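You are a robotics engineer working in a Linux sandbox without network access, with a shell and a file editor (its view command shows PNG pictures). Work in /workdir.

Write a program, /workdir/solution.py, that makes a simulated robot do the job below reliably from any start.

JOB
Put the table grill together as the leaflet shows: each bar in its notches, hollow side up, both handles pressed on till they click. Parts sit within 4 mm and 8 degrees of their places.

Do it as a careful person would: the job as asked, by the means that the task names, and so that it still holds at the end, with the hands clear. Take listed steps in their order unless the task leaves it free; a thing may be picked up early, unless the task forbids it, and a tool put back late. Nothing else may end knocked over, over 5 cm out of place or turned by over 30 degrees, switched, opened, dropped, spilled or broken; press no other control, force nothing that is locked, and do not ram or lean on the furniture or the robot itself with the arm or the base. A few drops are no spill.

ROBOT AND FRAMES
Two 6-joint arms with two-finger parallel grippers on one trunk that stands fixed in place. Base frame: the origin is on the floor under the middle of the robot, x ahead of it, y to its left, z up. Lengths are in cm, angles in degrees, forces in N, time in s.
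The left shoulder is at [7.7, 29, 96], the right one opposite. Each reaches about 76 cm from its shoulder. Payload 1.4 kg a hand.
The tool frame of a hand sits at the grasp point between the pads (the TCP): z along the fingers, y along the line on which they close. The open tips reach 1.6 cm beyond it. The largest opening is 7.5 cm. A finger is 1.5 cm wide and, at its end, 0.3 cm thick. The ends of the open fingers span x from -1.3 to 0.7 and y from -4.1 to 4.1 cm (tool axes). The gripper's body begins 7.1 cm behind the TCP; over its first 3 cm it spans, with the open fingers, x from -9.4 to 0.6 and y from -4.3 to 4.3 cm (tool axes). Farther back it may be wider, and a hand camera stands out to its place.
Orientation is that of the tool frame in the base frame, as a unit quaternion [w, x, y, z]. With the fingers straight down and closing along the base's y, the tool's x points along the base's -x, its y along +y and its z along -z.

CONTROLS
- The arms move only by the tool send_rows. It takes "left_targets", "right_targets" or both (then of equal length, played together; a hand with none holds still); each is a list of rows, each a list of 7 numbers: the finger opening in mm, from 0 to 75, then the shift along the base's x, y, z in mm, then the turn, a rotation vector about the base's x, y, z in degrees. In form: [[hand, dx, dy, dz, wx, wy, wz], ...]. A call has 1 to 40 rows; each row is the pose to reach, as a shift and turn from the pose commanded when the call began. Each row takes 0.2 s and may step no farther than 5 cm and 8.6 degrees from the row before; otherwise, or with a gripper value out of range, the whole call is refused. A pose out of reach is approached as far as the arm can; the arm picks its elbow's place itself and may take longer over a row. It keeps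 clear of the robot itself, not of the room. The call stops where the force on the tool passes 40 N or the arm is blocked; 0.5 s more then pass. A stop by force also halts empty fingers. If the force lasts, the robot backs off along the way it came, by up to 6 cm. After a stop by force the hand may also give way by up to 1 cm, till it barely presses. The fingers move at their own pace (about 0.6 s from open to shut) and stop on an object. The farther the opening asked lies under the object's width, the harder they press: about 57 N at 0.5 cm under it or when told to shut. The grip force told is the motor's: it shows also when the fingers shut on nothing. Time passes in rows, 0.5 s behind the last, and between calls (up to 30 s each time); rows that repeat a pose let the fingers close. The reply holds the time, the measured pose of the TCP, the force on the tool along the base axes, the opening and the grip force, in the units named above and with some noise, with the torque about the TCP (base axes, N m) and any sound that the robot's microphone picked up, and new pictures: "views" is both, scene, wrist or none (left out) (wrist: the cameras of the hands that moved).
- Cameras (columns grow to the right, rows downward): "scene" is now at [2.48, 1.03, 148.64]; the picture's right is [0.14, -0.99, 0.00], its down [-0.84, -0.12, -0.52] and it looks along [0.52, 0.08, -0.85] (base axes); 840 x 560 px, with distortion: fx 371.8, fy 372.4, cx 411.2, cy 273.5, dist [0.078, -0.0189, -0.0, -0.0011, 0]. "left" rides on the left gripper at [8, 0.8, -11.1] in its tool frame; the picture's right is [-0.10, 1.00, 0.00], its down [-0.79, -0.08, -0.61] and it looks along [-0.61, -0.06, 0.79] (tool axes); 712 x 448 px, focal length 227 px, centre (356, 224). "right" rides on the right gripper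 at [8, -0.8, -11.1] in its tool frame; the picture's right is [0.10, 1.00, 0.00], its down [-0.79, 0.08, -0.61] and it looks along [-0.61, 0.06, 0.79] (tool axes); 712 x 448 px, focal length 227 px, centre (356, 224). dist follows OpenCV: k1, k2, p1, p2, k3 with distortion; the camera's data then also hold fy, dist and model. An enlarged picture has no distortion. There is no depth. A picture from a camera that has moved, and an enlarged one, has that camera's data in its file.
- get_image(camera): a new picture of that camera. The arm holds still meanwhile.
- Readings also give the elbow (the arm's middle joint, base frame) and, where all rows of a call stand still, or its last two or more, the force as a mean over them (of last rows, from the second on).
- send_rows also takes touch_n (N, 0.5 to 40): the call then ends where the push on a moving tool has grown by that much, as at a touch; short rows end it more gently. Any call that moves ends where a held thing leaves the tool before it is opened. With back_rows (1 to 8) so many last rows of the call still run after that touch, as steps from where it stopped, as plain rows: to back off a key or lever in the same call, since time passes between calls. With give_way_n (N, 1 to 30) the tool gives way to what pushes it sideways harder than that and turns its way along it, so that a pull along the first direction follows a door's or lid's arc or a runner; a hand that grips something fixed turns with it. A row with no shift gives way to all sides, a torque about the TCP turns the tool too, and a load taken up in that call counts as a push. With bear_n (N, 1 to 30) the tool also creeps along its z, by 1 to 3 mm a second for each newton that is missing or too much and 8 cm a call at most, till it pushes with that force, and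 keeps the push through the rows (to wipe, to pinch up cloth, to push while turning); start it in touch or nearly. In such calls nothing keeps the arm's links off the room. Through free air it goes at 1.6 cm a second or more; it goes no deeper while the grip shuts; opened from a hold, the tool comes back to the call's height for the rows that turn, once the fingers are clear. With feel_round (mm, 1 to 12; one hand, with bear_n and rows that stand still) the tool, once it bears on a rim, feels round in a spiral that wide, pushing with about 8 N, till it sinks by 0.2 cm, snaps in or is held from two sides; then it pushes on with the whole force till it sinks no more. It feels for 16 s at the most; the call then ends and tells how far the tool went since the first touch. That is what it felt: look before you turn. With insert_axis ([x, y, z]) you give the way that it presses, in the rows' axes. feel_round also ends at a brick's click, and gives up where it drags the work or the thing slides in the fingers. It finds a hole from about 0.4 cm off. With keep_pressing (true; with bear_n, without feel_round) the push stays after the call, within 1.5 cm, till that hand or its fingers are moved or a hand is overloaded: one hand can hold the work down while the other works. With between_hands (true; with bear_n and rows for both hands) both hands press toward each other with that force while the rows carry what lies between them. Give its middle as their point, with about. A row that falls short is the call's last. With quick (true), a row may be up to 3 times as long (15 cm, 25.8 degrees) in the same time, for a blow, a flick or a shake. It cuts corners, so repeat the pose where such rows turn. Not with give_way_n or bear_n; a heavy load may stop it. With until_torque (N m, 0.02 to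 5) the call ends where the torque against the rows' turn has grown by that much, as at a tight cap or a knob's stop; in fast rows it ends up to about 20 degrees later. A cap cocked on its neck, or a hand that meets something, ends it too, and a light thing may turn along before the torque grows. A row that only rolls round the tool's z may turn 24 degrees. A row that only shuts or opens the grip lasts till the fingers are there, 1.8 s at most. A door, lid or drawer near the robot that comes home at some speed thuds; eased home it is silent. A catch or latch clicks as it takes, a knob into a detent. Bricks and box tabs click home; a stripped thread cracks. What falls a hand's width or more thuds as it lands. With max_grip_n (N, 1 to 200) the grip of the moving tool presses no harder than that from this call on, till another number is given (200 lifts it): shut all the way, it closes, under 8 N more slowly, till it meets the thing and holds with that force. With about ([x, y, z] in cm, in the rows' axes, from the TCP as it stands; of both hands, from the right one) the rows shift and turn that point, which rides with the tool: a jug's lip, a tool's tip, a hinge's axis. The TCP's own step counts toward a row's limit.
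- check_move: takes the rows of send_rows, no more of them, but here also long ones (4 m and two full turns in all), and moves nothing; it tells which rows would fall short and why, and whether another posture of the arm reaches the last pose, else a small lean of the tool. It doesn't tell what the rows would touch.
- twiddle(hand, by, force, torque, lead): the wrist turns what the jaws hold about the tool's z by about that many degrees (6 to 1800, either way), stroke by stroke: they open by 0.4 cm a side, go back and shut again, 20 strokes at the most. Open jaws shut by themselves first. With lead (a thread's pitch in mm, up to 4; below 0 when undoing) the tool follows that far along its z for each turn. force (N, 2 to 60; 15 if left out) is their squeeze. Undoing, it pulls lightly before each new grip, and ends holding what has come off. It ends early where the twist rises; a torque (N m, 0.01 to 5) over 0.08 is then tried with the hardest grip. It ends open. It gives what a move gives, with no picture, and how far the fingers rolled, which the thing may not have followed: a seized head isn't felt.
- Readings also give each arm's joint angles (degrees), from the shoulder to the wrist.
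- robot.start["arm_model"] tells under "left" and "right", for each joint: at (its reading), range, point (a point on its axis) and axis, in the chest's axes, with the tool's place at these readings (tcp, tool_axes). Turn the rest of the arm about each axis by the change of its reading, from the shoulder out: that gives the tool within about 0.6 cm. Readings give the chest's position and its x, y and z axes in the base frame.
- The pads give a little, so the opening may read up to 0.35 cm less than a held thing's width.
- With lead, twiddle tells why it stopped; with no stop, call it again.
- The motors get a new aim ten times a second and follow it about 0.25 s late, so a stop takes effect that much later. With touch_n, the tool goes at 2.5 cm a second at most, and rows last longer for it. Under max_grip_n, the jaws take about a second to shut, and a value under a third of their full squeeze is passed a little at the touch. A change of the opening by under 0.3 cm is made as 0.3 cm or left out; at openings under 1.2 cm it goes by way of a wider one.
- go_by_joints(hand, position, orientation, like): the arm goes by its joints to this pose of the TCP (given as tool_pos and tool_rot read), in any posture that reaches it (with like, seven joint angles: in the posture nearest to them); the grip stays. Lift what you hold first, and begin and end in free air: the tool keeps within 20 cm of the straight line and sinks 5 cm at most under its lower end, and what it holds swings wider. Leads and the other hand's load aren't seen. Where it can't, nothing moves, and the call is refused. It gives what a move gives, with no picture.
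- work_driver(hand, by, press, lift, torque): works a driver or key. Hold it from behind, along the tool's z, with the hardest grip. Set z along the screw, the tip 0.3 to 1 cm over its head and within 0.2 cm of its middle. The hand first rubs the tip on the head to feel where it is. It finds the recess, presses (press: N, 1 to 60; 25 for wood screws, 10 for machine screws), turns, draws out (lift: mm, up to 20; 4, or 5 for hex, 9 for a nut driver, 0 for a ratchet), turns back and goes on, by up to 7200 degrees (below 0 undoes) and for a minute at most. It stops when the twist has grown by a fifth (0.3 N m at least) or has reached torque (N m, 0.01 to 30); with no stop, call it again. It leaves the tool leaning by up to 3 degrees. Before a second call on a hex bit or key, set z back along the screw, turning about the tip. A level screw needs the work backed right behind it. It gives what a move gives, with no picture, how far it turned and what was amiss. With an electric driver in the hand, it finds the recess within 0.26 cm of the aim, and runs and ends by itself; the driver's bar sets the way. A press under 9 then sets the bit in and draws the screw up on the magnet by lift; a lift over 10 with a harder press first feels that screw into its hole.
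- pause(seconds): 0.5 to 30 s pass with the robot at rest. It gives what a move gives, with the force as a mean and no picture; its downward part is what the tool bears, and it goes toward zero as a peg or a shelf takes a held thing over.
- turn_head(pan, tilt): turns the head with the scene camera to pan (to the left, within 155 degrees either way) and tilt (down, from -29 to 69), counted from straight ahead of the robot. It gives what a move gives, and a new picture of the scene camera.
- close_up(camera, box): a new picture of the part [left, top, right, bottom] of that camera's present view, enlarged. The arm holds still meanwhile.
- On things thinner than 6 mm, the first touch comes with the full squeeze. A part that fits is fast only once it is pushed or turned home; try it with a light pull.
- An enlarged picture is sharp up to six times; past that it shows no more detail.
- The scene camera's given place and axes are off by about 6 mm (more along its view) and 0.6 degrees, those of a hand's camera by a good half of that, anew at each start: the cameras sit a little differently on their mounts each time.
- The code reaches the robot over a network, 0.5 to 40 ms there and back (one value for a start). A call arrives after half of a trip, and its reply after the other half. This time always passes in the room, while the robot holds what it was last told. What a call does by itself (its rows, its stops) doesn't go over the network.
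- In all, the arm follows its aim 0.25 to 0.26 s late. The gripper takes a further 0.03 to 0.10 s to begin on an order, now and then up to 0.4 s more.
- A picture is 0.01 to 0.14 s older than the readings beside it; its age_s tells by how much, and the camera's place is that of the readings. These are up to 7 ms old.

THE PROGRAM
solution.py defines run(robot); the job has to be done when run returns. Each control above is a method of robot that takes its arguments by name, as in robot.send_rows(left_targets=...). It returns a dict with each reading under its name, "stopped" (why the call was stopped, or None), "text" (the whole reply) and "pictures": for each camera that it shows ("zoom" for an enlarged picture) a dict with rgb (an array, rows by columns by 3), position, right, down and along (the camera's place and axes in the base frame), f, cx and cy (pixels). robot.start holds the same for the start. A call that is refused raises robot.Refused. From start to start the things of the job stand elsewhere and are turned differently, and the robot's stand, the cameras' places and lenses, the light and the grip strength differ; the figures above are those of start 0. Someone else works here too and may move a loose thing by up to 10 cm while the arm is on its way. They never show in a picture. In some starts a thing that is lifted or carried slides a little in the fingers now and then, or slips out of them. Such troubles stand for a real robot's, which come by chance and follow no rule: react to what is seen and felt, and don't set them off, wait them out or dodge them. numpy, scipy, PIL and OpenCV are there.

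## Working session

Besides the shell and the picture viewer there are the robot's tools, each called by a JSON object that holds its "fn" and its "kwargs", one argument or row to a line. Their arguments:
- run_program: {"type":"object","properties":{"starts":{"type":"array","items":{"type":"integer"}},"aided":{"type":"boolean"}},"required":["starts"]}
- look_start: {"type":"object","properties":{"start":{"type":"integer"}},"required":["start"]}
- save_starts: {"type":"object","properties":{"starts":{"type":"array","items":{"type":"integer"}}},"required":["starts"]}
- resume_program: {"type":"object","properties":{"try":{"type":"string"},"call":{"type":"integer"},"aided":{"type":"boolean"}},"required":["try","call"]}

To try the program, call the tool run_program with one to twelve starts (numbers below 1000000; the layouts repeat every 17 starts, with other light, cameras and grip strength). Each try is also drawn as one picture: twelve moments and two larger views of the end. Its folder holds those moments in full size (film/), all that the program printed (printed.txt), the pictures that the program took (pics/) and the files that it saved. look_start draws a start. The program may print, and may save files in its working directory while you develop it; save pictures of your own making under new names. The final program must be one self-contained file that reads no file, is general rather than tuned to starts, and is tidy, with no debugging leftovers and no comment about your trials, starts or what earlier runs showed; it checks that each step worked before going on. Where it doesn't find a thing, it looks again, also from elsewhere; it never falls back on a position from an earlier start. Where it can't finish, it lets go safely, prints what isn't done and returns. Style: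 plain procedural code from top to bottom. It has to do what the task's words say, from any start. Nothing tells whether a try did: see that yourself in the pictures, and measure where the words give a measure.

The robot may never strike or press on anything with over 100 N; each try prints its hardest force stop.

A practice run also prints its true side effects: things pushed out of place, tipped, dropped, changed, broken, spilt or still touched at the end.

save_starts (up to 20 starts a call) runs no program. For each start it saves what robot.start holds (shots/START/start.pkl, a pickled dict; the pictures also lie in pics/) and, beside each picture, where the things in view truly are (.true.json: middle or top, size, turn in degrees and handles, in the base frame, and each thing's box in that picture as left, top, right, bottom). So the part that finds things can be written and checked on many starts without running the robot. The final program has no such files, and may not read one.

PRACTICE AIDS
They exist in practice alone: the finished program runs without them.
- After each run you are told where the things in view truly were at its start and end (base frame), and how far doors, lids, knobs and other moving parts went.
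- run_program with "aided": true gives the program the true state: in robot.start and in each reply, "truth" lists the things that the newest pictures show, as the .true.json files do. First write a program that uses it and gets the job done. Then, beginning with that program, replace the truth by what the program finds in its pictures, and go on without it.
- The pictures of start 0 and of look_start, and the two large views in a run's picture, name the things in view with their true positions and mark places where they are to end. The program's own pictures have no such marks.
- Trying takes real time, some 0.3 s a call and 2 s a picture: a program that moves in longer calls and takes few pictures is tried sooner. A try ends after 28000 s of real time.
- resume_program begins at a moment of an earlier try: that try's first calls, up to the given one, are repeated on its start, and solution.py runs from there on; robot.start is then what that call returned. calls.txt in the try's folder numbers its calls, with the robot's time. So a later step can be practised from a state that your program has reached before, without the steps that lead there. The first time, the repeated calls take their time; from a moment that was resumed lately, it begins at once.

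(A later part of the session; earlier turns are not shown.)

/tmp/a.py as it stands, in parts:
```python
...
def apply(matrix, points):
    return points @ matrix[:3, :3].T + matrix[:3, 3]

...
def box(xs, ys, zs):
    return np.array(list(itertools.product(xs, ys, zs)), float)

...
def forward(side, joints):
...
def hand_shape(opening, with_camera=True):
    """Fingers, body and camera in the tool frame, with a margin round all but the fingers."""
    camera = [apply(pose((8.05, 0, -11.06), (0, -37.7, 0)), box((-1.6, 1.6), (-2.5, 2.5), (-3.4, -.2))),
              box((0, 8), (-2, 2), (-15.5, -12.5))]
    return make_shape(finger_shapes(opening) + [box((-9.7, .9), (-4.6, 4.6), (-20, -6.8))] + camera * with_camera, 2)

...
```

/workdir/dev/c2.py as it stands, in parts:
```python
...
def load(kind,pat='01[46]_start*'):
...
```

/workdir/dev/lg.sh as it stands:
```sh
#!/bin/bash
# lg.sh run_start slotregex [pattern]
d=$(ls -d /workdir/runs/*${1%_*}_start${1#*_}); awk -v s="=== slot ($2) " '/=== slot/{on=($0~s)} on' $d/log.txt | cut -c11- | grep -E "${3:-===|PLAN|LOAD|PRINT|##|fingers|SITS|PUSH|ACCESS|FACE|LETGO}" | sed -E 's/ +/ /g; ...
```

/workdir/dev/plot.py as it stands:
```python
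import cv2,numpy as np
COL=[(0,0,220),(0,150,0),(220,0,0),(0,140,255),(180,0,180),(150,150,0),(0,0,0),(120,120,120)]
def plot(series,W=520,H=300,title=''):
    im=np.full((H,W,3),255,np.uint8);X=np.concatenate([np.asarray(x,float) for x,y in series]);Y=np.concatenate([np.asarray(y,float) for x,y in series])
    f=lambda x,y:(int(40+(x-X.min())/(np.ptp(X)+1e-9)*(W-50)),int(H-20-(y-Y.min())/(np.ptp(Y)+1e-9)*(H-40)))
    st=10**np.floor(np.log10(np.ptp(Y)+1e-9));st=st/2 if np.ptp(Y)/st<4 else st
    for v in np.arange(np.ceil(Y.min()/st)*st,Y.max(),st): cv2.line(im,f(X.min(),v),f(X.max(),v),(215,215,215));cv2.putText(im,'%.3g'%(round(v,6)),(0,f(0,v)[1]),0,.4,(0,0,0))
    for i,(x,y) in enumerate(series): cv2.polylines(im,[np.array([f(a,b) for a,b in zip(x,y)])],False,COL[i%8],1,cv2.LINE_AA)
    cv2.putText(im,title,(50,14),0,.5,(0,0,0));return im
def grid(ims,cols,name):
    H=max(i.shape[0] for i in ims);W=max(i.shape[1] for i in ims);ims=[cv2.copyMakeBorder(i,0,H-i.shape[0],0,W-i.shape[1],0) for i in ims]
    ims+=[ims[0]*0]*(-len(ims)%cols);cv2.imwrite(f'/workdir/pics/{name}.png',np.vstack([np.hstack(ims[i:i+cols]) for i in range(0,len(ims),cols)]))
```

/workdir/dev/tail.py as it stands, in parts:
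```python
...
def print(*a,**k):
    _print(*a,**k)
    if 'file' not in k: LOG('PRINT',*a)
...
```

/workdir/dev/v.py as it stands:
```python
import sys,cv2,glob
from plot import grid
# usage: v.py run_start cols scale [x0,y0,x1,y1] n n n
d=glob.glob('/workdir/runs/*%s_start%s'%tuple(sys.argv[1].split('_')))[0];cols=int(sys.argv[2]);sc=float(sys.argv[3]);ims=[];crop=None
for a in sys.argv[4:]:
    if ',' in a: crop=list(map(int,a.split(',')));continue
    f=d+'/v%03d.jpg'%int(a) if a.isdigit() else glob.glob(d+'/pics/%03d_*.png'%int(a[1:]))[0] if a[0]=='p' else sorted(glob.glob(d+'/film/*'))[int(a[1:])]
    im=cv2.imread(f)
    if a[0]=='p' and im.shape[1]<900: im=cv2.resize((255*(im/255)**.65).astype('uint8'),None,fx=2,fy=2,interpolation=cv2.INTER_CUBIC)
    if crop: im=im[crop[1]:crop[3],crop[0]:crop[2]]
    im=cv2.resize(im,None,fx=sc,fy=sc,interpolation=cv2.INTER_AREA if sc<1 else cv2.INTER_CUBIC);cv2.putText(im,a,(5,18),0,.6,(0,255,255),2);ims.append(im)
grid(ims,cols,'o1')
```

```bash
cd /workdir; cat src/p1.py | sed -n 1,219p
```

```text
"""Assembles the table grill: ash pan, coal grate, grease cup, gutter, six bars, two handles.

The head camera finds the parts. The hand cameras match edge models of them to
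guide each grasp and each placing. Lengths are in cm, angles in degrees, and a
pose is a 4 x 4 matrix in the base frame.
"""
import functools
import itertools
import operator

import cv2
import numpy as np
from numpy.linalg import inv, norm
from scipy.spatial import ConvexHull
from scipy.spatial.transform import Rotation

TABLE = 74.0
RANDOM = np.random.default_rng(0)
first, second = operator.itemgetter(0), operator.itemgetter(1)


class Trouble(Exception):
    """A step did not go as planned."""


# ---------------------------------------------------------------- poses

def pose(place=(0, 0, 0), turn=(0, 0, 0)):
    matrix = np.eye(4)
    matrix[:3, :3] = Rotation.from_rotvec(np.radians(turn)).as_matrix()
    matrix[:3, 3] = place
    return matrix


def flat(x, y, z, yaw=0.0):
    return pose((x, y, z), (0, 0, yaw))


def yaw_of(matrix):
    return np.degrees(np.arctan2(matrix[1, 0], matrix[0, 0]))


def moved(matrix, step):
    """The pose shifted by step[:3] and turned about its own origin by step[3:]."""
    result = pose(turn=step[3:] if len(step) > 3 else (0, 0, 0)) @ matrix
    result[:3, 3] = matrix[:3, 3] + step[:3]
    return result


def step_between(start, end):
    turn = Rotation.from_matrix(end[:3, :3] @ start[:3, :3].T).as_rotvec()
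    return np.r_[end[:3, 3] - start[:3, 3], np.degrees(turn)]


def apply(matrix, points):
    return points @ matrix[:3, :3].T + matrix[:3, 3]


# ---------------------------------------------------------------- shapes, as lists of convex solids

def box(xs, ys, zs):
    return np.array(list(itertools.product(xs, ys, zs)), float)


def prism(xs, outline):
    return np.array([(x, y, z) for x in xs for y, z in outline], float)


def rod(x, y, profile, sides=24):
    angles = np.arange(sides) * 2 * np.pi / sides
    return np.array([(x + r * np.cos(a), y + r * np.sin(a), z) for r, z in profile for a in angles])


def ring(x, y, radii, zs, sides=24, arc=(0, 360)):
    """Pieces of a round wall; each overlaps the next, so that the outside counts as smooth."""
    angles = np.radians(arc[0] + np.arange(sides + 2) * (arc[1] - arc[0]) / sides)
    return [np.array([(x + r * np.cos(a), y + r * np.sin(a), z)
                      for r, count in zip(radii, (2, 3)) for z in zs for a in angles[i:i + count]])
            for i in range(sides)]


def tray(half_x, half_y, height, wall, corner):
    x, y = half_x - corner, half_y - corner
    solids = [box((-x, x), (-half_y, half_y), (0, .2)), box((-half_x, half_x), (-y, y), (0, .2))]
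    for k in (1, -1):
        solids += [box((k * (half_x - wall), k * half_x), (-y, y), (0, height)),
                   box((-x, x), (k * (half_y - wall), k * half_y), (0, height))]
    for i, (cx, cy) in enumerate([(x, y), (-x, y), (-x, -y), (x, -y)]):
        solids += ring(cx, cy, (corner - wall, corner), (0, height), 4, (90 * i, 90 * i + 90))
    return solids


NOTCHES = (np.arange(6) - 2.5) * 3.6
RIM = 10.5


def grill_shape():
    """The origin is on the table under the middle of the body; the cup holder points to -x."""
    solids = [box((-7.9, 7.9), (-11.2, 11.2), (3.5, 3.9)), box((-12.8, -7.9), (-2.6, 2.6), (2.6, 3.0)),
              box((-7.95, -7.8), (3.4, 9.03), (4.5, 5.9))] + ring(-10.3, 0, (2.2, 2.38), (3.0, 3.7))
    for k in (1, -1):
        wall = (k * 7.52, k * 7.9)
        solids += [box((-7.9, 7.9), (k * 10.82, k * 11.2), (3.5, RIM)),
                   box(wall, (-11.2, 11.2), (3.5, 9.42)),
                   box((-7.52, 7.52), (k * 9.0, k * 10.82), (3.9, 6.3)),
                   box((k * 6.05, k * 7.4), (-4.9, 4.9), (3.9, 4.7)),
                   box((-1.7, 1.7), (k * 11.2, k * 16), (7.0, 7.4)),
                   rod(0, k * 14.33, [(.4, 7.4), (.4, 9.2), (.25, 9.4)], 16),
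                   box((-11.1, -7.9), (k * 9.02, k * 11.1), (6.8, 7.12)),
                   box((-11.1, -10.83), (k * 9.02, k * 11.1), (6.8, 7.94)),
                   box((-11.1, -7.9), (k * 10.78, k * 11.1), (6.8, 7.94))]
        solids += [prism(wall, [(y, 9.42), (y + 1.08, RIM), (y + 2.52, RIM), (y + 3.6, 9.42)])
                   for y in NOTCHES[:-1]]
        for j in (1, -1):
            solids += [prism(wall, [(j * 9, 9.42), (j * 10.08, RIM), (j * 11.2, RIM), (j * 11.2, 9.42)]),
                       rod(j * 6.2, k * 9.5, [(.8, 0), (.8, .4)], 16),
                       box((j * 5.6, j * 6.8), (k * 8.9, k * 10.1), (.4, 3.5))]
    return solids


def grate_shape():
    return ([box((k * 6.1, k * 7.1), (-10.4, 10.4), (0, .33)) for k in (1, -1)]
            + [box((-6.1, 6.1), (y - .4, y + .4), (0, .33)) for y in range(-10, 11, 2)]
            + [box((-.41, .41), (-2.38, 2.38), (.33, 2.3))])


def bar_shape():
    solids = []
    for k in (1, -1):
        solids += [prism((-9.5, 9.5), [(k * .82, 2.12), (k * 1.025, 2.12), (k * 1.025, 1.31), (k * .82, 1.45)]),
                   prism((-9.5, 9.5), [(k * 1.025, 1.31), (k * .82, 1.45), (0, .7), (0, .34)])]
        solids += [prism((j * 6.95, j * 7.26), [(0, 0), (k * 1.025, 0), (k * 1.025, 1.31), (0, .34)]) for j in (1, -1)]
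    return solids


def finger_shapes(opening):
    """Both fingers in the tool frame."""
    tip = [(x, y, z) for x, z in ((.62, 1.42), (-.67, 1.59), (-1.15, .6)) for y in (0, .2)]
    middle = box((.62, -3.07), (0, .84), (-1.7,))
    root = box((.62, -5.6), (0, 2.48), (-5.4,))
    return [(solid + (0, opening / 2 + .06, 0)) * (1, k, 1)
            for k in (1, -1) for solid in (np.vstack([tip, middle]), np.vstack([middle, root]))]


def depth(shape, points):
    """How far each point lies outside the shape; negative inside."""
    planes = shape['planes']
    return np.maximum.reduceat(points @ planes[:, :3].T + planes[:, 3], shape['starts'], 1).min(1)


def make_shape(solids, spacing=.5):
    """Bounding planes of the solids, and short pieces of those edges that show from outside."""
    planes, starts, rows = [], [], []
    for corners in solids:
        hull = ConvexHull(corners)
        faces = hull.equations
        starts.append(len(planes))
        planes += list(faces[np.unique(faces.round(4), axis=0, return_index=True)[1]])
        for face, (triangle, neighbours) in enumerate(zip(hull.simplices, hull.neighbors)):
            for k, other in enumerate(neighbours):
                if other > face and faces[face, :3] @ faces[other, :3] < .9999:
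                    a, b = corners[np.delete(triangle, k)]
                    count = max(1, round(norm(b - a) / spacing))
                    rows += [np.r_[a + (b - a) * (i + .5) / count, (b - a) / count, faces[face, :3], faces[other, :3]]
                             for i in range(count)]
    rows = np.array(sorted(rows, key=lambda row: -row[6:9] @ row[9:]))
    rows = rows[np.unique(rows[:, :3].round(2), axis=0, return_index=True)[1]]
    shape = {'solids': solids, 'corners': np.vstack(solids), 'planes': np.array(planes), 'starts': np.array(starts)}
    points, along, normal, normal2 = np.split(rows, 4, axis=1)
    across = np.cross(along, normal) / norm(along, axis=1)[:, None]
    filled = sum(depth(shape, points + .03 * (np.cos(a) * normal + np.sin(a) * across)) < 1e-6
                 for a in (np.arange(24) + .5) * np.pi / 12)
    smooth = (normal * normal2).sum(1) > .9
    keep = np.where(smooth, filled <= 12, (abs(filled - 12) > 1) & (filled < 24))
    shape.update(points=points[keep], along=along[keep], normal=normal[keep], normal2=normal2[keep],
                 smooth=smooth[keep], radius=norm(points, axis=1).max(),
                 middle=np.array([0, 0, points[:, 2].min() + points[:, 2].max()]) / 2)
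    return shape


# A handle has its origin at its middle and its bore towards -z; all others at their underside.
SHAPES = {
    'grill': make_shape(grill_shape()),
    'pan': make_shape(tray(5.75, 8.7, 1.8, .14, .65) + [box((-.27, .27), (-2.5, 2.5), (.2, 2.15))]),
    'grate': make_shape(grate_shape()),
    'cup': make_shape(ring(0, 0, (1.8, 1.97), (.5, 3.5)) + [rod(0, 0, [(1.83, 0), (1.97, .5), (1.97, .52)])], .3),
    'gutter': make_shape(tray(10.5, 1.2, 1.6, .11, .3), .4),
    'bar': make_shape(bar_shape(), .4),
    'handle': make_shape([rod(0, 0, [(1.4, -2.3), (1.4, -.2)]), rod(0, 0, [(.5, -2.35), (.5, -2.2)], 12),
                          rod(0, 0, [(1.4, -.2), (1.49, 1.3), (1.3, 2.02), (.01, 2.3)])], .25),
}
COUNTS = {'grill': 1, 'pan': 1, 'grate': 1, 'cup': 1, 'gutter': 1, 'bar': 6, 'handle': 2}
WEIGHTS = {'pan': 2.1, 'grate': 5.0, 'cup': .4, 'gutter': .5, 'bar': 1.2, 'handle': .2}  # in N
ROUND, LONG, FLAT = ('cup', 'handle'), ('gutter', 'bar'), ('pan', 'grate')

# How a part can lie on the table, as its roll about x; the usual lie comes first.
ROLLS = {'grill': (0,), 'pan': (0,), 'grate': (0,), 'cup': (0, 90, -90, 180), 'gutter': (0, 90, -90, 180),
         'bar': (0, 90, -90, 180), 'handle': (88.5, -88.5, 0)}


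def ends_of(kind):
    """The shape of a long part with only the edges at its two ends."""
    shape = SHAPES[kind]
    keep = abs(shape['points']).max(1) > shape['points'].max() - .15
    return {**shape, **{key: shape[key][keep] for key in ('points', 'along', 'normal', 'normal2', 'smooth')}}


@functools.lru_cache
def rolled(kind, roll):
    """The pose of a rolled part with its middle over the origin and its lowest point at that level."""
    turn, shape = pose(turn=(roll, 0, 0)), SHAPES[kind]
    return moved(turn, (0, -apply(turn, shape['middle'])[1], -apply(turn, shape['corners'])[:, 2].min()))


def resting(kind, x, y, yaw, roll=None):
    """The pose of a part that lies on the table."""
    return flat(x, y, TABLE, yaw) @ rolled(kind, ROLLS[kind][0] if roll is None else roll)
```

```bash
cd /workdir; ls runs/023_start13 | grep -v -E '^(f|v|w|z)[0-9]' ; ls runs/023_start13/film; sed -n 92,125p runs/023_start13/calls.txt | cut -c1-200; dev/lg.sh 023_13 1 '.' | sed -n 48,100p | cut -c1-200
```

```text
D.pkl
calls.txt
film
film.png
log.txt
pics
printed.txt
solution.py
00_0s.png
01_28s.png
02_55s.png
03_92s.png
04_114s.png
05_152s.png
06_190s.png
07_236s.png
08_281s.png
09_375s.png
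10_447s.png
11_494s.png
92 180.2 s turn_head
93 180.2 s close_up
94 180.3 s close_up
95 183.9 s close_up
96 189.7 s send_rows
97 192.9 s send_rows
98 192.9 s get_image
99 195.7 s send_rows
100 197.1 s send_rows
101 198.4 s send_rows
102 201.3 s send_rows
103 205.9 s send_rows
104 209.4 s send_rows
105 210.2 s go_by_joints
106 211.3 s turn_head
107 211.4 s close_up
108 211.4 s close_up
109 215.1 s close_up
110 220.7 s send_rows
111 223.9 s send_rows
112 223.9 s get_image
113 226.9 s send_rows
114 228.3 s send_rows
115 232.4 s send_rows
116 234.0 s send_rows
117 235.9 s send_rows
118 240.6 s send_rows
119 243.7 s send_rows
120 244.4 s go_by_joints
121 245.6 s turn_head
122 245.6 s close_up
123 245.7 s close_up
124 249.6 s close_up
125 255.5 s send_rows
 v098 fit grate 1 0.82 1105 [0.05 -0.02 -0.01 -0.12 -0.03 -0.42]
 v098 fit grate 1 0.82 1102 [0.05 -0.02 -0.02 -0.11 -0.02 -0.41]
 glide [1.96 -0.39 -3.29] left [0.43 0.02 0.3 ] want [-0.32 9.9 -11.59 0.28 0. 0.15] short [0.03 0.16 -0.34 -0.96 0. -0.04]
 glide [0.53 0. 0.4 ] left [0.17 0.01 0.19] want [0. 0. 0. -1.55 0. 0.15] short [0. 0.07 -0.35 -0.11 0. 0.15]
 glide [0.18 0.03 -0.86] left [-0.3 -0.02 -0.38] want [-0. 2.98 -4.51 2.17 -0.13 0. ] short [-0. 0.5 -0.77 1.33 0.06 0. ]
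 ## 102 stopped in row 12 (right hand): the force on the tool passed its limit at 40 N (the readings are from after the stop); the commanded pose is n
PRINT the right arm stopped in row 12 (right hand): the force on the tool passed its limit at 40 N (the readings are from after the stop); the command
 travel (20.5 -61.3 101.5 y-66 t16 l-1) [0. 0.28 0.03 0.36 0.01 0.53] q [-65. 10. 85. 70. 90. 0.] L13.8:2.0
 v108 fit grill 2 0.78 1643 [0.08 0.09 -0.33 -0.16 0.04 0.08]
 v108 fit grill 2 0.78 1633 [0.2 -0.1 -0.33 -0.17 0.09 0.2 ]
 v108 fit grill 2 0.36 1566 [-4.68 0.2 -0.12 -0.2 -0.14 1.01]
table gri(63,-0,0) cup(55,-39,1) han(38,12,139 r88) gut(39,-4,84) bar(45,28,172) han(46,-1,103 r89) bar(45,-20,3) bar(47,-25,2) gra(78,-32,178) bar(46
=== slot 1 grate call 108
 INSPECT 109 grate [78.01 -31.82 73.9 ] roll 0 -> 0 ([77.2, -31.8, 75.1], 0) 0:899 0:894
PLAN grate inf
ACCESS 7.1 ['(73.3 -31.7 75.3 y-1 t47 l0)', '(63.8 -31.5 75.4 y-1 t29 l0)'] []
 travel (71.3 -31.7 80.3 y-1 t47 l0) [-0.06 -0.02 0.35 -0.04 -0.31 -0.06] q [-2. 68. 50. 17. 89. -1.] L13.8:2.0
 v112 fit grill 13 0.81 1283 [-0.1 -0.05 0.01 0.08 0.08 -0.07]
 locate [0.1 0.07 0.01 -0.08 -0.08 0.07] err [0.51 0.26 0.27 -2.01 1.15 1.39 0.01 -0.3 0.2 ]
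 v112 fit grate 1 0.82 1165 [0.03 -0.01 -0.01 -0.11 -0.02 -0.3 ]
 v112 fit grate 1 0.82 1167 [0.03 -0.01 -0.01 -0.11 -0.02 -0.3 ]
 v112 fit grate 1 0.82 1168 [0.03 -0.01 -0.01 -0.1 -0.02 -0.27]
 glide [1.73 -0.13 -3.7 ] left [0.09 -0.04 -0.27] want [0. 10.01 -11.16 0.29 0.31 -0.07] short [0. 0.13 0.65 -1.23 0.11 -0.04]
 glide [0.2 -0.04 -1.23] left [0.16 0.05 -0.38] want [-0.09 2.84 -3.06 0.4 -0.2 0.1 ] short [0.02 1.12 -1.32 0.05 -0.08 0.06]
 glide [-0. 0. 3.] left [-0.31 0.01 -0.08] want [0. -3.48 0. 2.99 0. 0. ] short [0. -0.04 -0.01 0.83 -0. 0. ]
 travel (20.6 -61.3 101.5 y-66 t17 l-1) [-0.09 0.01 0.14 -0.06 -0.24 0.3 ] q [-65. 10. 85. 70. 90. 0.] L13.8:2.0
 v123 fit grill 2 0.78 1775 [-0.06 -0.08 -0.38 -0.25 0.09 -0.03]
 v123 fit grill 2 0.78 1772 [0.39 0.07 -0.38 -0.24 0.09 0.17]
 v123 fit grill 2 0.47 351 [2.25 -1.2 5.79 0.83 -0.56 -3.19]
 v123 fit grill 2 0.30 1611 [-0.26 1.03 -0.5 1.24 1.96 5.94]
table gri(63,-0,0) cup(55,-39,-3) han(38,12,140 r88) bar(47,-25,2) bar(45,-20,3) gut(39,-4,84) han(46,-2,103 r89) gra(78,-32,-2) bar(45,28,172) bar(46
=== slot 1 grate call 123
 INSPECT 124 grate [77.87 -31.89 73.86] roll -0 -> -0 ([77.2, -31.8, 75.1], 0) -0:963 -0:958
PLAN grate inf
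ACCESS 5.6 ['(73.2 -31.8 75.3 y-2 t47 l0)', '(63.6 -31.5 75.4 y-2 t29 l0)'] []
 travel (71.2 -31.7 80.3 y-2 t47 l0) [-0.04 -0.11 -0.11 0.04 -0.02 -0.15] q [-2. 67. 52. 16. 89. -1.] L13.8:2.0
 v127 fit grill 13 0.81 1256 [0.13 0.01 0.01 -0.04 -0.06 0.11]
 locate [-0.13 -0.04 -0.02 0.04 0.06 -0.11] err [0.49 0.25 0.31 -1.99 1.19 1.48 -0.09 -0.31 0.2 ]
 v127 fit grate 1 0.82 1159 [0.05 -0.02 -0.02 -0.09 0. -0.38]
 v127 fit grate 1 0.82 1156 [0.05 -0.02 -0.02 -0.08 -0. -0.37]
 v127 fit grate 1 0.82 1165 [0.05 -0.02 -0.02 -0.09 0. -0.37]
 glide [1.95 -0.12 -4.13] left [0.11 -0.05 -0.06] want [0. 11.19 -12.56 0.61 0.23 -0.13] short [0. 0.09 0.18 -0.66 0.15 -0.07]
 glide [0.24 -0.06 -1.01] left [0.01 0.03 -0.39] want [-0.07 2.97 -3.92 1.24 -0.11 0.05] short [0.04 0.9 -1.08 0.42 0.08 0.05]
 glide [-0. 0. 3.] left [-0.39 0.01 -0.53] want [0. -3.48 0. 2.98 0. 0. ] short [0. 0.55 -0.31 0.98 0. 0. ]
 travel (20.4 -61.3 101.5 y-66 t16 l-1) [0.24 0.02 0.17 -0.3 -0.39 0.48] q [-65. 10. 85. 70. 90. 0.] L13.8:2.0
 v138 fit grill 2 0.78 1780 [0. -0. -0.38 -0.23 0.1 0.01]
 v138 fit grill 2 0.78 1752 [0.39 0.06 -0.38 -0.24 0.09 0.18]
 v138 fit grill 2 0.46 355 [2.62 -1.12 5.44 1.05 -0.36 -2.92]
 v138 fit grill 2 0.31 1647 [0.42 1.26 -1.14 1.57 1.29 6.68]
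table gri(63,-0,0) cup(55,-39,-1) han(38,12,139 r88) bar(47,-25,2) bar(45,-20,3) gut(39,-4,84) han(46,-2,103 r89) gra(78,-32,-2) bar(45,28,172) bar(46
=== slot 1 grate call 138
 INSPECT 139 grate [77.73 -31.89 73.86] roll -0 -> -0 ([77.1, -31.8, 75.1], 0) -0:973 -0:965
PLAN grate inf
```

```bash
cd /workdir/dev; python v.py 023_13 2 1.0 98 112; ls ../runs/023_start13/pics | head -80 | tr '\n' ' '
```

```text
000_left.json 000_left.png 000_right.json 000_right.png 000_scene.json 000_scene.png 003_scene.json 003_scene.png 004_zoom.json 004_zoom.png 005_zoom.json 005_zoom.png 006_zoom.json 006_zoom.png 010_left.json 010_left.png 013_left.json 013_left.png 015_left.json 015_left.png 021_left.json 021_left.png 035_scene.json 035_scene.png 036_zoom.json 036_zoom.png 037_zoom.json 037_zoom.png 041_right.json 041_right.png 044_right.json 044_right.png 046_right.json 046_right.png 053_right.json 053_right.png 055_right.json 055_right.png 064_right.json 064_right.png 079_right.json 079_right.png 085_scene.json 085_scene.png 086_zoom.json 086_zoom.png 087_zoom.json 087_zoom.png 088_zoom.json 088_zoom.png 092_right.json 092_right.png 094_right.json 094_right.png 100_right.json 100_right.png 113_scene.json 113_scene.png 114_zoom.json 114_zoom.png 115_zoom.json 115_zoom.png 116_zoom.json 116_zoom.png 120_right.json 120_right.png 129_scene.json 129_scene.png 130_zoom.json 130_zoom.png 131_zoom.json 131_zoom.png 132_zoom.json 132_zoom.png 136_right.json 136_right.png 146_scene.json 146_scene.png 147_zoom.json 147_zoom.png 
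```

View /workdir/runs/023_start13/film.png

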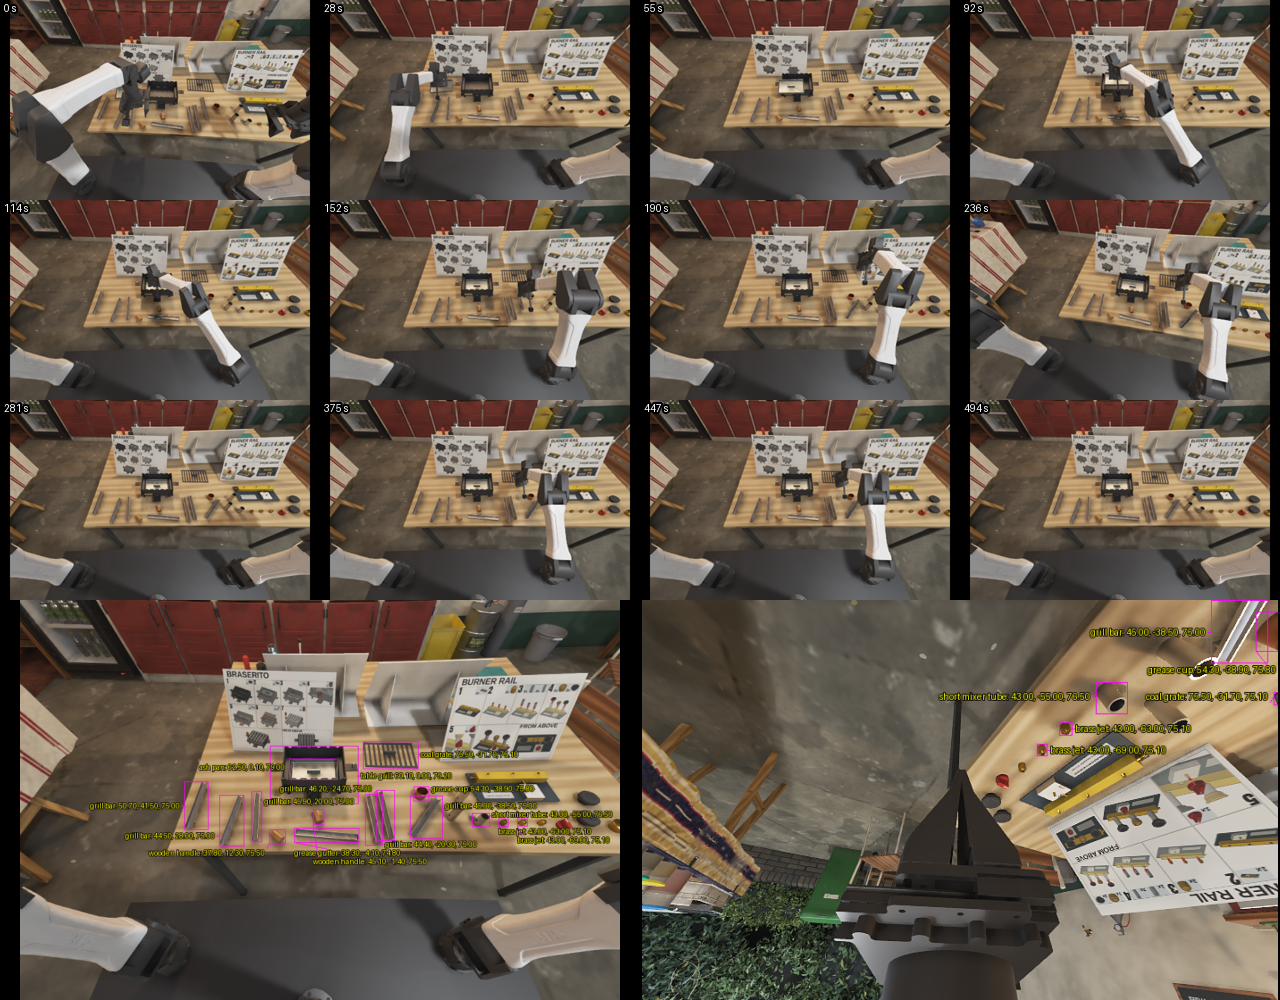

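View /workdir/pics/o1.png

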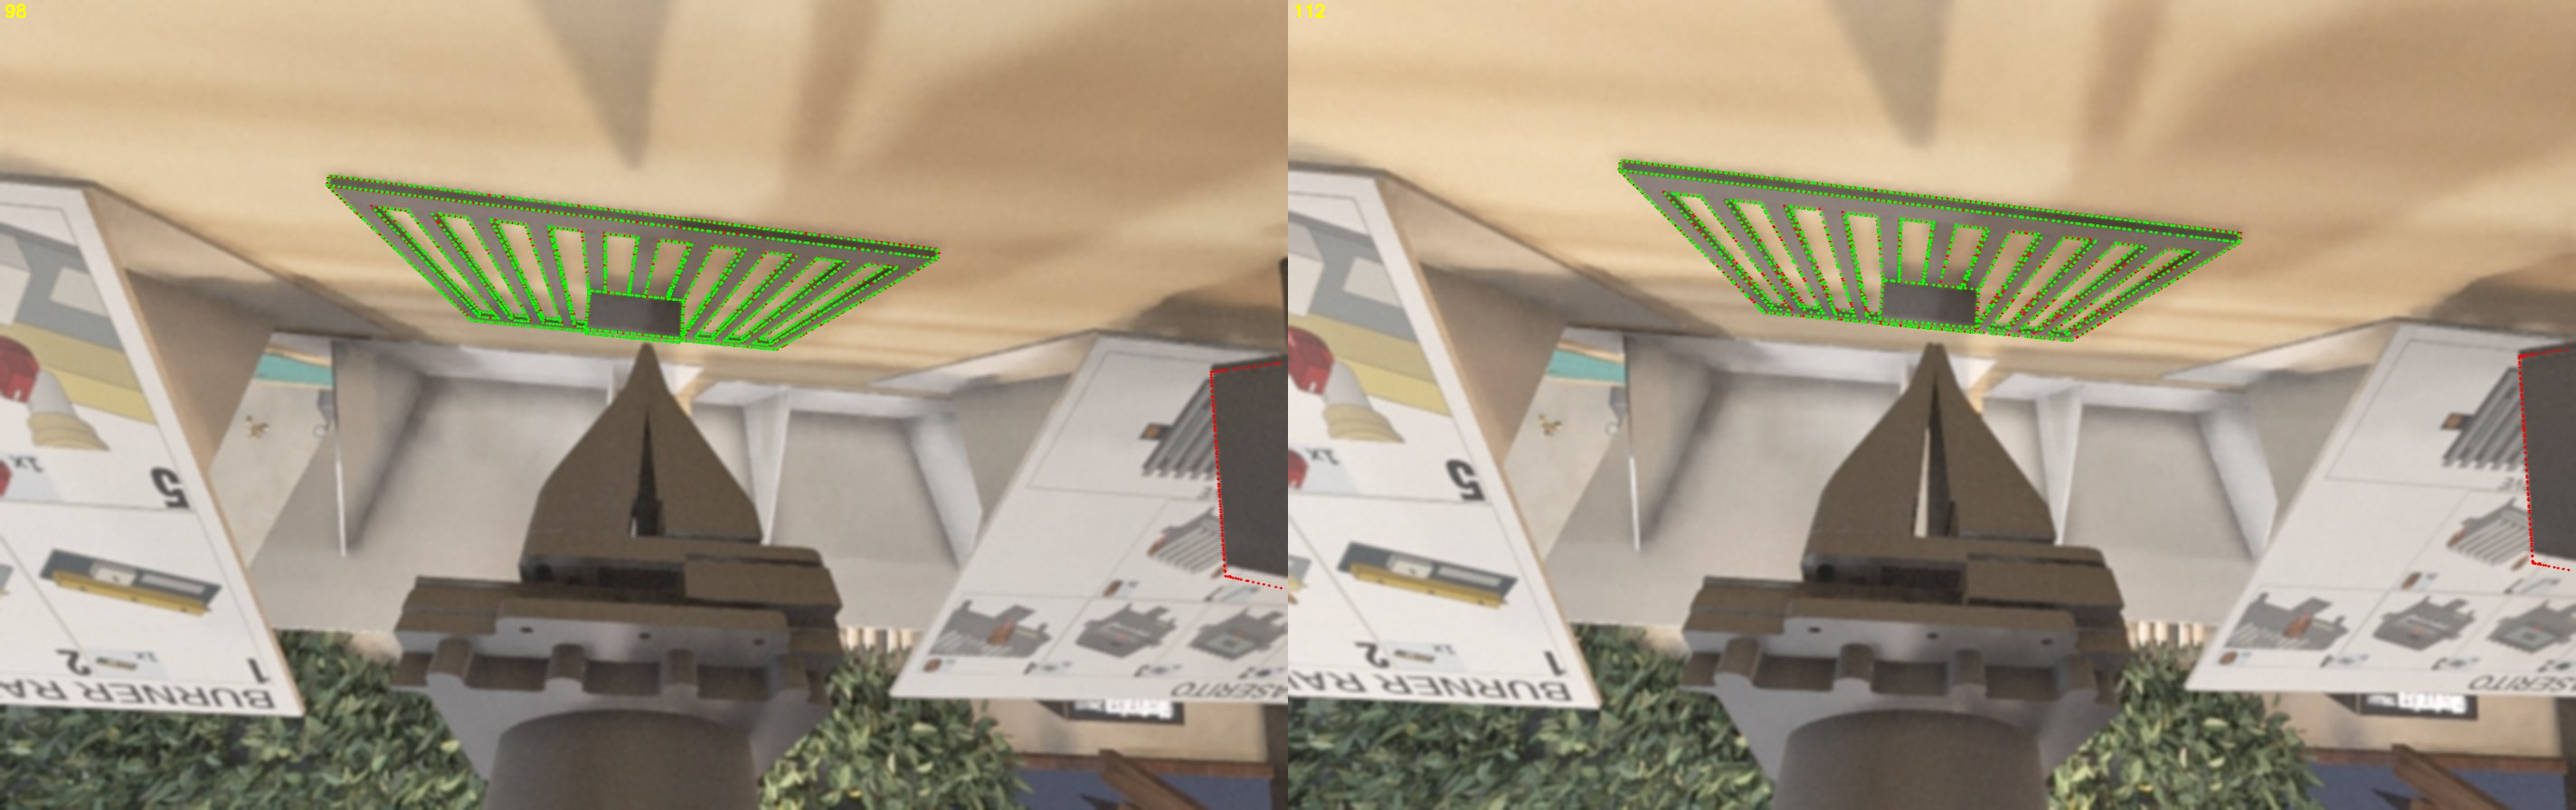

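```bash
cd /workdir; ls dev; cat mk.sh; for f in dev/h*.py; do echo "--- $f"; head -30 $f; done 2>/dev/null | head -90; grep -h '##' runs/023_*/log.txt | cut -c11-200 | sed 's/[0-9]\+/N/g' | sort | uniq -c | sort -rn | head -20
```

```text
a10.py
a4.py
a5.py
a6.py
a7.py
a8.py
a9.py
b1.py
b2.pkl
b2.py
b3.py
b4.py
b5.py
b6.py
b7.py
ba0.py
base.py
base0.py
c1.py
c10.py
c2.py
c3.py
c4.py
c5.py
c6.py
c7.py
c8.py
c9.py
e1.py
e2.py
e3.py
e4.py
ed.py
f2.py
f3.py
f4.py
fit1.py
g1.py
g2.py
g3.py
kin.py
lg.sh
m1.py
m2.py
ov.py
plot.py
pm.py
r1.py
r2.py
sim.py
st.pkl
st0.pkl
t1.py
t2.py
t3.py
t4.py
t5.py
t6.py
t7.py
tail.py
truth.py
v.py
worlds.pkl
x_chk.py
x_drop.py
x_park.py
x_play.py
x_press.py
x_tip.py
#!/bin/bash
# usage: mk.sh [extra python lines]
cd /workdir; for f in src/p?.py; do cat $f; echo; echo; done | cat -s > /tmp/a.py; python - <<'P'
import glob
open('/workdir/solution.py','w').write('\n\n\n'.join(open(f).read().strip('\n') for f in sorted(glob.glob('/workdir/src/p?.py')))+'\n')
P
if [ "$1" != final ]; then cat dev/tail.py >> solution.py; echo -e "$1" >> solution.py; fi
python -m py_compile solution.py && wc -l solution.py
--- dev/h*.py
     21   ## N None heard: snap
      3   ## N stopped in row N (left hand): the held thing left the tool; the commanded pose is now the measured one
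      2   ## N stopped in row N (right hand): the held thing left the tool; the commanded pose is now the measured one
      2   ## N stopped in row N (right hand): the arm was blocked (hand on something outside); the commanded pose is now the measured one
      1   ## N stopped in row N (right hand): the force on the tool passed its limit at N N (the readings are from after the stop); the commanded pose is now the measured one
      1   ## N stopped in row N (right hand): the arm was blocked; the commanded pose is now the measured one heard: snap
```

```bash
cd /workdir; dev/lg.sh 023_15 '10|11' '===|PLAN|PRINT|##|LOWER|PUSH|LOAD|LETGO|INSPECT' | cut -c1-230; echo; dev/lg.sh 023_5 '10|11' '===|PLAN|PRINT|##|LOWER|PUSH|LOAD|LETGO' | cut -c1-230
```

```text
=== slot 10 handle call 398
 INSPECT 399 handle [40.04 4.59 75.56] roll 89 -> 89 ([39.5, 4.5, 75.5], 88) 89:51 -88:-21 88:-75 -89:-76 88:-84 -88:-91
PLAN handle 0.5 right (40.3 4.4 76.2 y153 t-15 l0) (59.3 -10.5 83.4 y60 t74 l0) 
PRINT the handle is no longer where it was
=== slot 10 handle call 412
 INSPECT 413 handle [34.91 8.84 75.53] roll 88 -> 89 ([34.4, 8.7, 75.5], 88) 89:35 89:34 -88:-9 -88:-49 88:-59 88:-63
PLAN handle 3.4 right (35.1 8.6 76.1 y-54 t5 l0) (59.6 -10.5 83.4 y-90 t-84 l0) 
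 LOAD 424 est [-25.16 4.15 3.83] est-true [-0.01 0.05 -0.17] yaw 34/35 tilt 88/88 slid 0.1 1
 LOAD 428 est [-0.03 -14.63 14.19] est-true [-0.08 -0.23 0.09] yaw -0/7 tilt 2/1 slid 0.1 0
 LOAD 432 est [0.14 -14.41 12.24] est-true [-0.01 -0.21 0.14] yaw -1/6 tilt 1/2 slid 0.1 0
 PUSH 1.5 [59.52 -10. 84.21] [0.01 -0. -0.1 ] 
 LOWER True handle [0. 0.] [-0.08 -0.1 0.42 -0.74 0.19 -1.36]
 PUSH 23 [59.52 -10. 84.12] [0. -0.01 -0.09] 
 ## 437 stopped in row 15 (right hand): the arm was blocked (hand on something outside); the commanded pose is now the measured one
PRINT the right arm stopped in row 15 (right hand): the arm was blocked (hand on something outside); the commanded pose is now the measured one
 ## 438 stopped in row 15 (right hand): the arm was blocked (hand on something outside); the commanded pose is now the measured one
PRINT the right arm stopped in row 15 (right hand): the arm was blocked (hand on something outside); the commanded pose is now the measured one
 LETGO handle [59.5 -10.05 83.44]
PRINT the handle does not sit as it should
=== slot 10 handle call 447
PLAN handle 0.5 right (59.3 -10.5 83.4 y50 t74 l0) (59.3 -10.5 83.4 y60 t74 l0) 
 LOAD 458 est [0.05 -14.29 12.78] est-true [-0.1 -0.09 -0.02] yaw -39/5 tilt 2/2 slid 0.1 1
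 LOAD 460 est [0.03 -14.39 13.19] est-true [-0.12 -0.09 -0.01] yaw -30/14 tilt 0/1 slid 0.0 0
 LOAD 462 est [0.22 -14.31 12.58] est-true [-0.03 -0.01 -0.02] yaw -30/14 tilt 1/2 slid 0.0 0
 PUSH 1.5 [59.52 -10.03 84. ] [0.02 0. 0.02] 
 LOWER True handle [0. 0.] [-0.05 -0.02 0.33 0.07 0.65 0.28]
 ## 465 None heard: snap
 PUSH 23 [59.54 -10.03 84.03] [0.04 -0.17 -0.4 ] clicked
 LETGO handle [59.58 -10.2 83.63]
=== slot 11 handle call 475
 INSPECT 476 handle [40.25 14.68 75.59] roll 88 -> 88 ([39.8, 14.5, 75.5], 88) 88:56 -89:-27 89:-79 -88:-79 88:-81 89:-88
PLAN handle 1.1 left (40.3 14.4 76.2 y-77 t29 l0) (59.5 19.3 83.4 y100 t-58 l0) 
 LOAD 488 est [-19.44 10.44 4.09] est-true [0.01 0.14 -0.01] yaw 15/12 tilt 88/88 slid 0.1 0
 LOAD 493 est [-0.05 14.28 13.61] est-true [0. 0.08 0.11] yaw 10/11 tilt 3/2 slid 0.1 0
 LOAD 497 est [0.17 14.21 12.18] est-true [0.02 0.11 0.18] yaw 10/11 tilt 1/1 slid 0.1 0
 PUSH 1.5 [59.49 18.6 84.01] [0.03 -0.01 0.03] 
 LOWER True handle [0. 0.] [-0.05 -0.12 0.34 -0.33 -0.12 -0.27]
 ## 501 None heard: snap
 PUSH 23 [59.52 18.59 84.04] [-0.01 0. -0.17] clicked
 LETGO handle [59.51 18.59 83.87]

=== slot 10 handle call 402
PLAN handle 2.5 right (44.6 -5.1 76.0 y64 t30 l0) (39.8 -26.7 76.0 y-60 t30 l0) stopover
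 LOAD 415 est [-18.48 -4.49 3.8 ] est-true [0.05 -0.07 0. ] yaw -28/-41 tilt 88/88 slid 0.1 0
 PUSH 1 [39.44 -27.15 75.39] [-0.02 -0. -0. ] 
 LETGO handle [39.42 -27.15 75.39]
=== slot 10 handle call 429
PLAN handle 0.3 right (39.7 -26.4 75.9 y-63 t-16 l0) (63.2 -14.8 83.4 y51 t74 l0) 
 LOAD 441 est [-23.98 -26.18 3.79] est-true [-0.07 -0.05 -0.21] yaw 25/26 tilt 89/88 slid 0.0 1
 LOAD 445 est [-0.39 -14.57 12.47] est-true [0.11 -0.04 -0.03] yaw -40/15 tilt 1/2 slid 0.1 1
 LOAD 447 est [0.2 -14.37 12.35] est-true [0.1 -0.02 -0.05] yaw -39/16 tilt 2/2 slid 0.0 0
 PUSH 1.5 [63.53 -14.42 84.15] [-0. -0. -0.] 
 LOWER True handle [0. 0.] [-0.03 -0.05 0.44 1.23 -0.37 1.13]
 PUSH 23 [63.53 -14.42 84.14] [0.03 -0.27 -0.55] 
 ## 452 stopped in row 20 (right hand): the arm was blocked; the commanded pose is now the measured one heard: snap
PRINT the right arm stopped in row 20 (right hand): the arm was blocked; the commanded pose is now the measured one
 LETGO handle [63.6 -14.63 83.52]
=== slot 11 handle call 461
PLAN handle 2.8 left (44.0 4.7 76.0 y-18 t30 l0) (62.9 14.9 83.4 y101 t-58 l0) 
 LOAD 474 est [-19.69 5.41 3.69] est-true [-0.13 -0.09 -0.01] yaw -20/6 tilt 89/88 slid 0.1 0
 LOAD 478 est [0.15 14.04 13.47] est-true [-0.04 0.09 -0.03] yaw 10/11 tilt 1/1 slid 0.1 0
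 LOAD 481 est [0.08 14.36 11.81] est-true [-0.02 0.1 0.01] yaw 10/11 tilt 1/1 slid 0.1 0
 PUSH 1.5 [62.86 14.3 84.01] [0.01 0. -0.2 ] 
 LOWER True handle [0. 0.] [-0.09 0.01 0.11 -0.56 -0.5 0.33]
 ## 484 None heard: snap
 PUSH 23 [62.88 14.31 83.81] [-0.03 0.02 -0.3 ] clicked
 LETGO handle [62.85 14.33 83.51]
```

```bash
cd /workdir; cat dev/x_chk.py | head -30; cat > /tmp/q.py <<'E'
import sys,pickle,glob,numpy as np
src='\n\n'.join(open(f).read() for f in sorted(glob.glob('/workdir/src/p?.py')));exec(src)
np.set_printoptions(precision=2,suppress=True)
for r in sorted(glob.glob('/workdir/runs/023_*')):
    D=pickle.load(open(r+'/D.pkl','rb'));out=[];last=None
    for d in D:
        if d['t']=='loc': last=d
        if d['t']=='drv' and d['load']=='handle' and not d['free']:
            side=1 if d['arm']=='left' else -1
            P=last['pose']@inv(forward(side,last['q']))@forward(side,d['q'])
            z=(P@d['hold'])[2,3]
            if 83<z<84.6: out.append((d['n'],round(apply(P,np.vstack(hand_shape(2.8)['solids'][4:]))[:,2].min()-74,2),round(apply(P,box((-9.4,.6),(-4.3,4.3),(-10.1,-7.1)))[:,2].min()-74,2)))
    print(r[-8:],out)
E
python /tmp/q.py
```

```text
def run(robot):
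    arm=new_arm('right',-1);other=new_arm('left',1);go_to_park(robot,arm);go_to_park(robot,other);R=np.random.default_rng(1);out=[]
    origin=forward(-1,PARKED)
    while len(out)<500:
        lean=R.choice([0,0,62,-62,R.uniform(-30,30)]);T=tool((R.uniform(26,50),R.uniform(-45,25),R.uniform(76,86)),R.uniform(-130,150),R.uniform(-40,80) if abs(lean)<60 else R.uniform(-15,30),lean)
        q,sp=inverse(-1,T)
        if sp<.5 or (q<LOW+3).any() or (q>HIGH-3).any(): continue
        if q[2]<125 and R.random()<.8: continue
        up=raised(T,12);rows=[[75.,*(step_between(origin,P)*(10,10,10,1,1,1)).tolist()] for P in (up,T)]
        try: t=robot.check_move(right_targets=rows)['text']
        except robot.Refused as e: t='REFUSED '+str(e)
        out.append((T,q,t))
    _pk.dump(out,open('chk.pkl','wb'))
3_start0 [(416, np.float64(3.86), np.float64(4.26)), (446, np.float64(2.64), np.float64(11.32))]
3_start1 [(430, np.float64(2.94), np.float64(11.36)), (462, np.float64(2.89), np.float64(11.53))]
_start13 []
_start15 [(433, np.float64(1.25), np.float64(1.59)), (463, np.float64(2.72), np.float64(11.2)), (499, np.float64(4.47), np.float64(4.88))]
_start16 [(372, np.float64(5.08), np.float64(5.49)), (403, np.float64(2.94), np.float64(11.38))]
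3_start2 [(464, np.float64(2.69), np.float64(11.47)), (495, np.float64(3.2), np.float64(11.62))]
3_start3 [(409, np.float64(2.55), np.float64(11.48)), (467, np.float64(2.4), np.float64(11.2))]
3_start4 [(407, np.float64(1.25), np.float64(10.59)), (439, np.float64(2.69), np.float64(11.27))]
3_start5 [(448, np.float64(2.58), np.float64(11.25)), (482, np.float64(4.55), np.float64(4.96))]
3_start6 [(385, np.float64(4.08), np.float64(4.48)), (442, np.float64(2.78), np.float64(11.58))]
3_start7 [(459, np.float64(2.55), np.float64(11.16)), (491, np.float64(4.02), np.float64(4.43))]
3_start9 [(443, np.float64(2.71), np.float64(11.39)), (499, np.float64(3.0), np.float64(11.48))]
```

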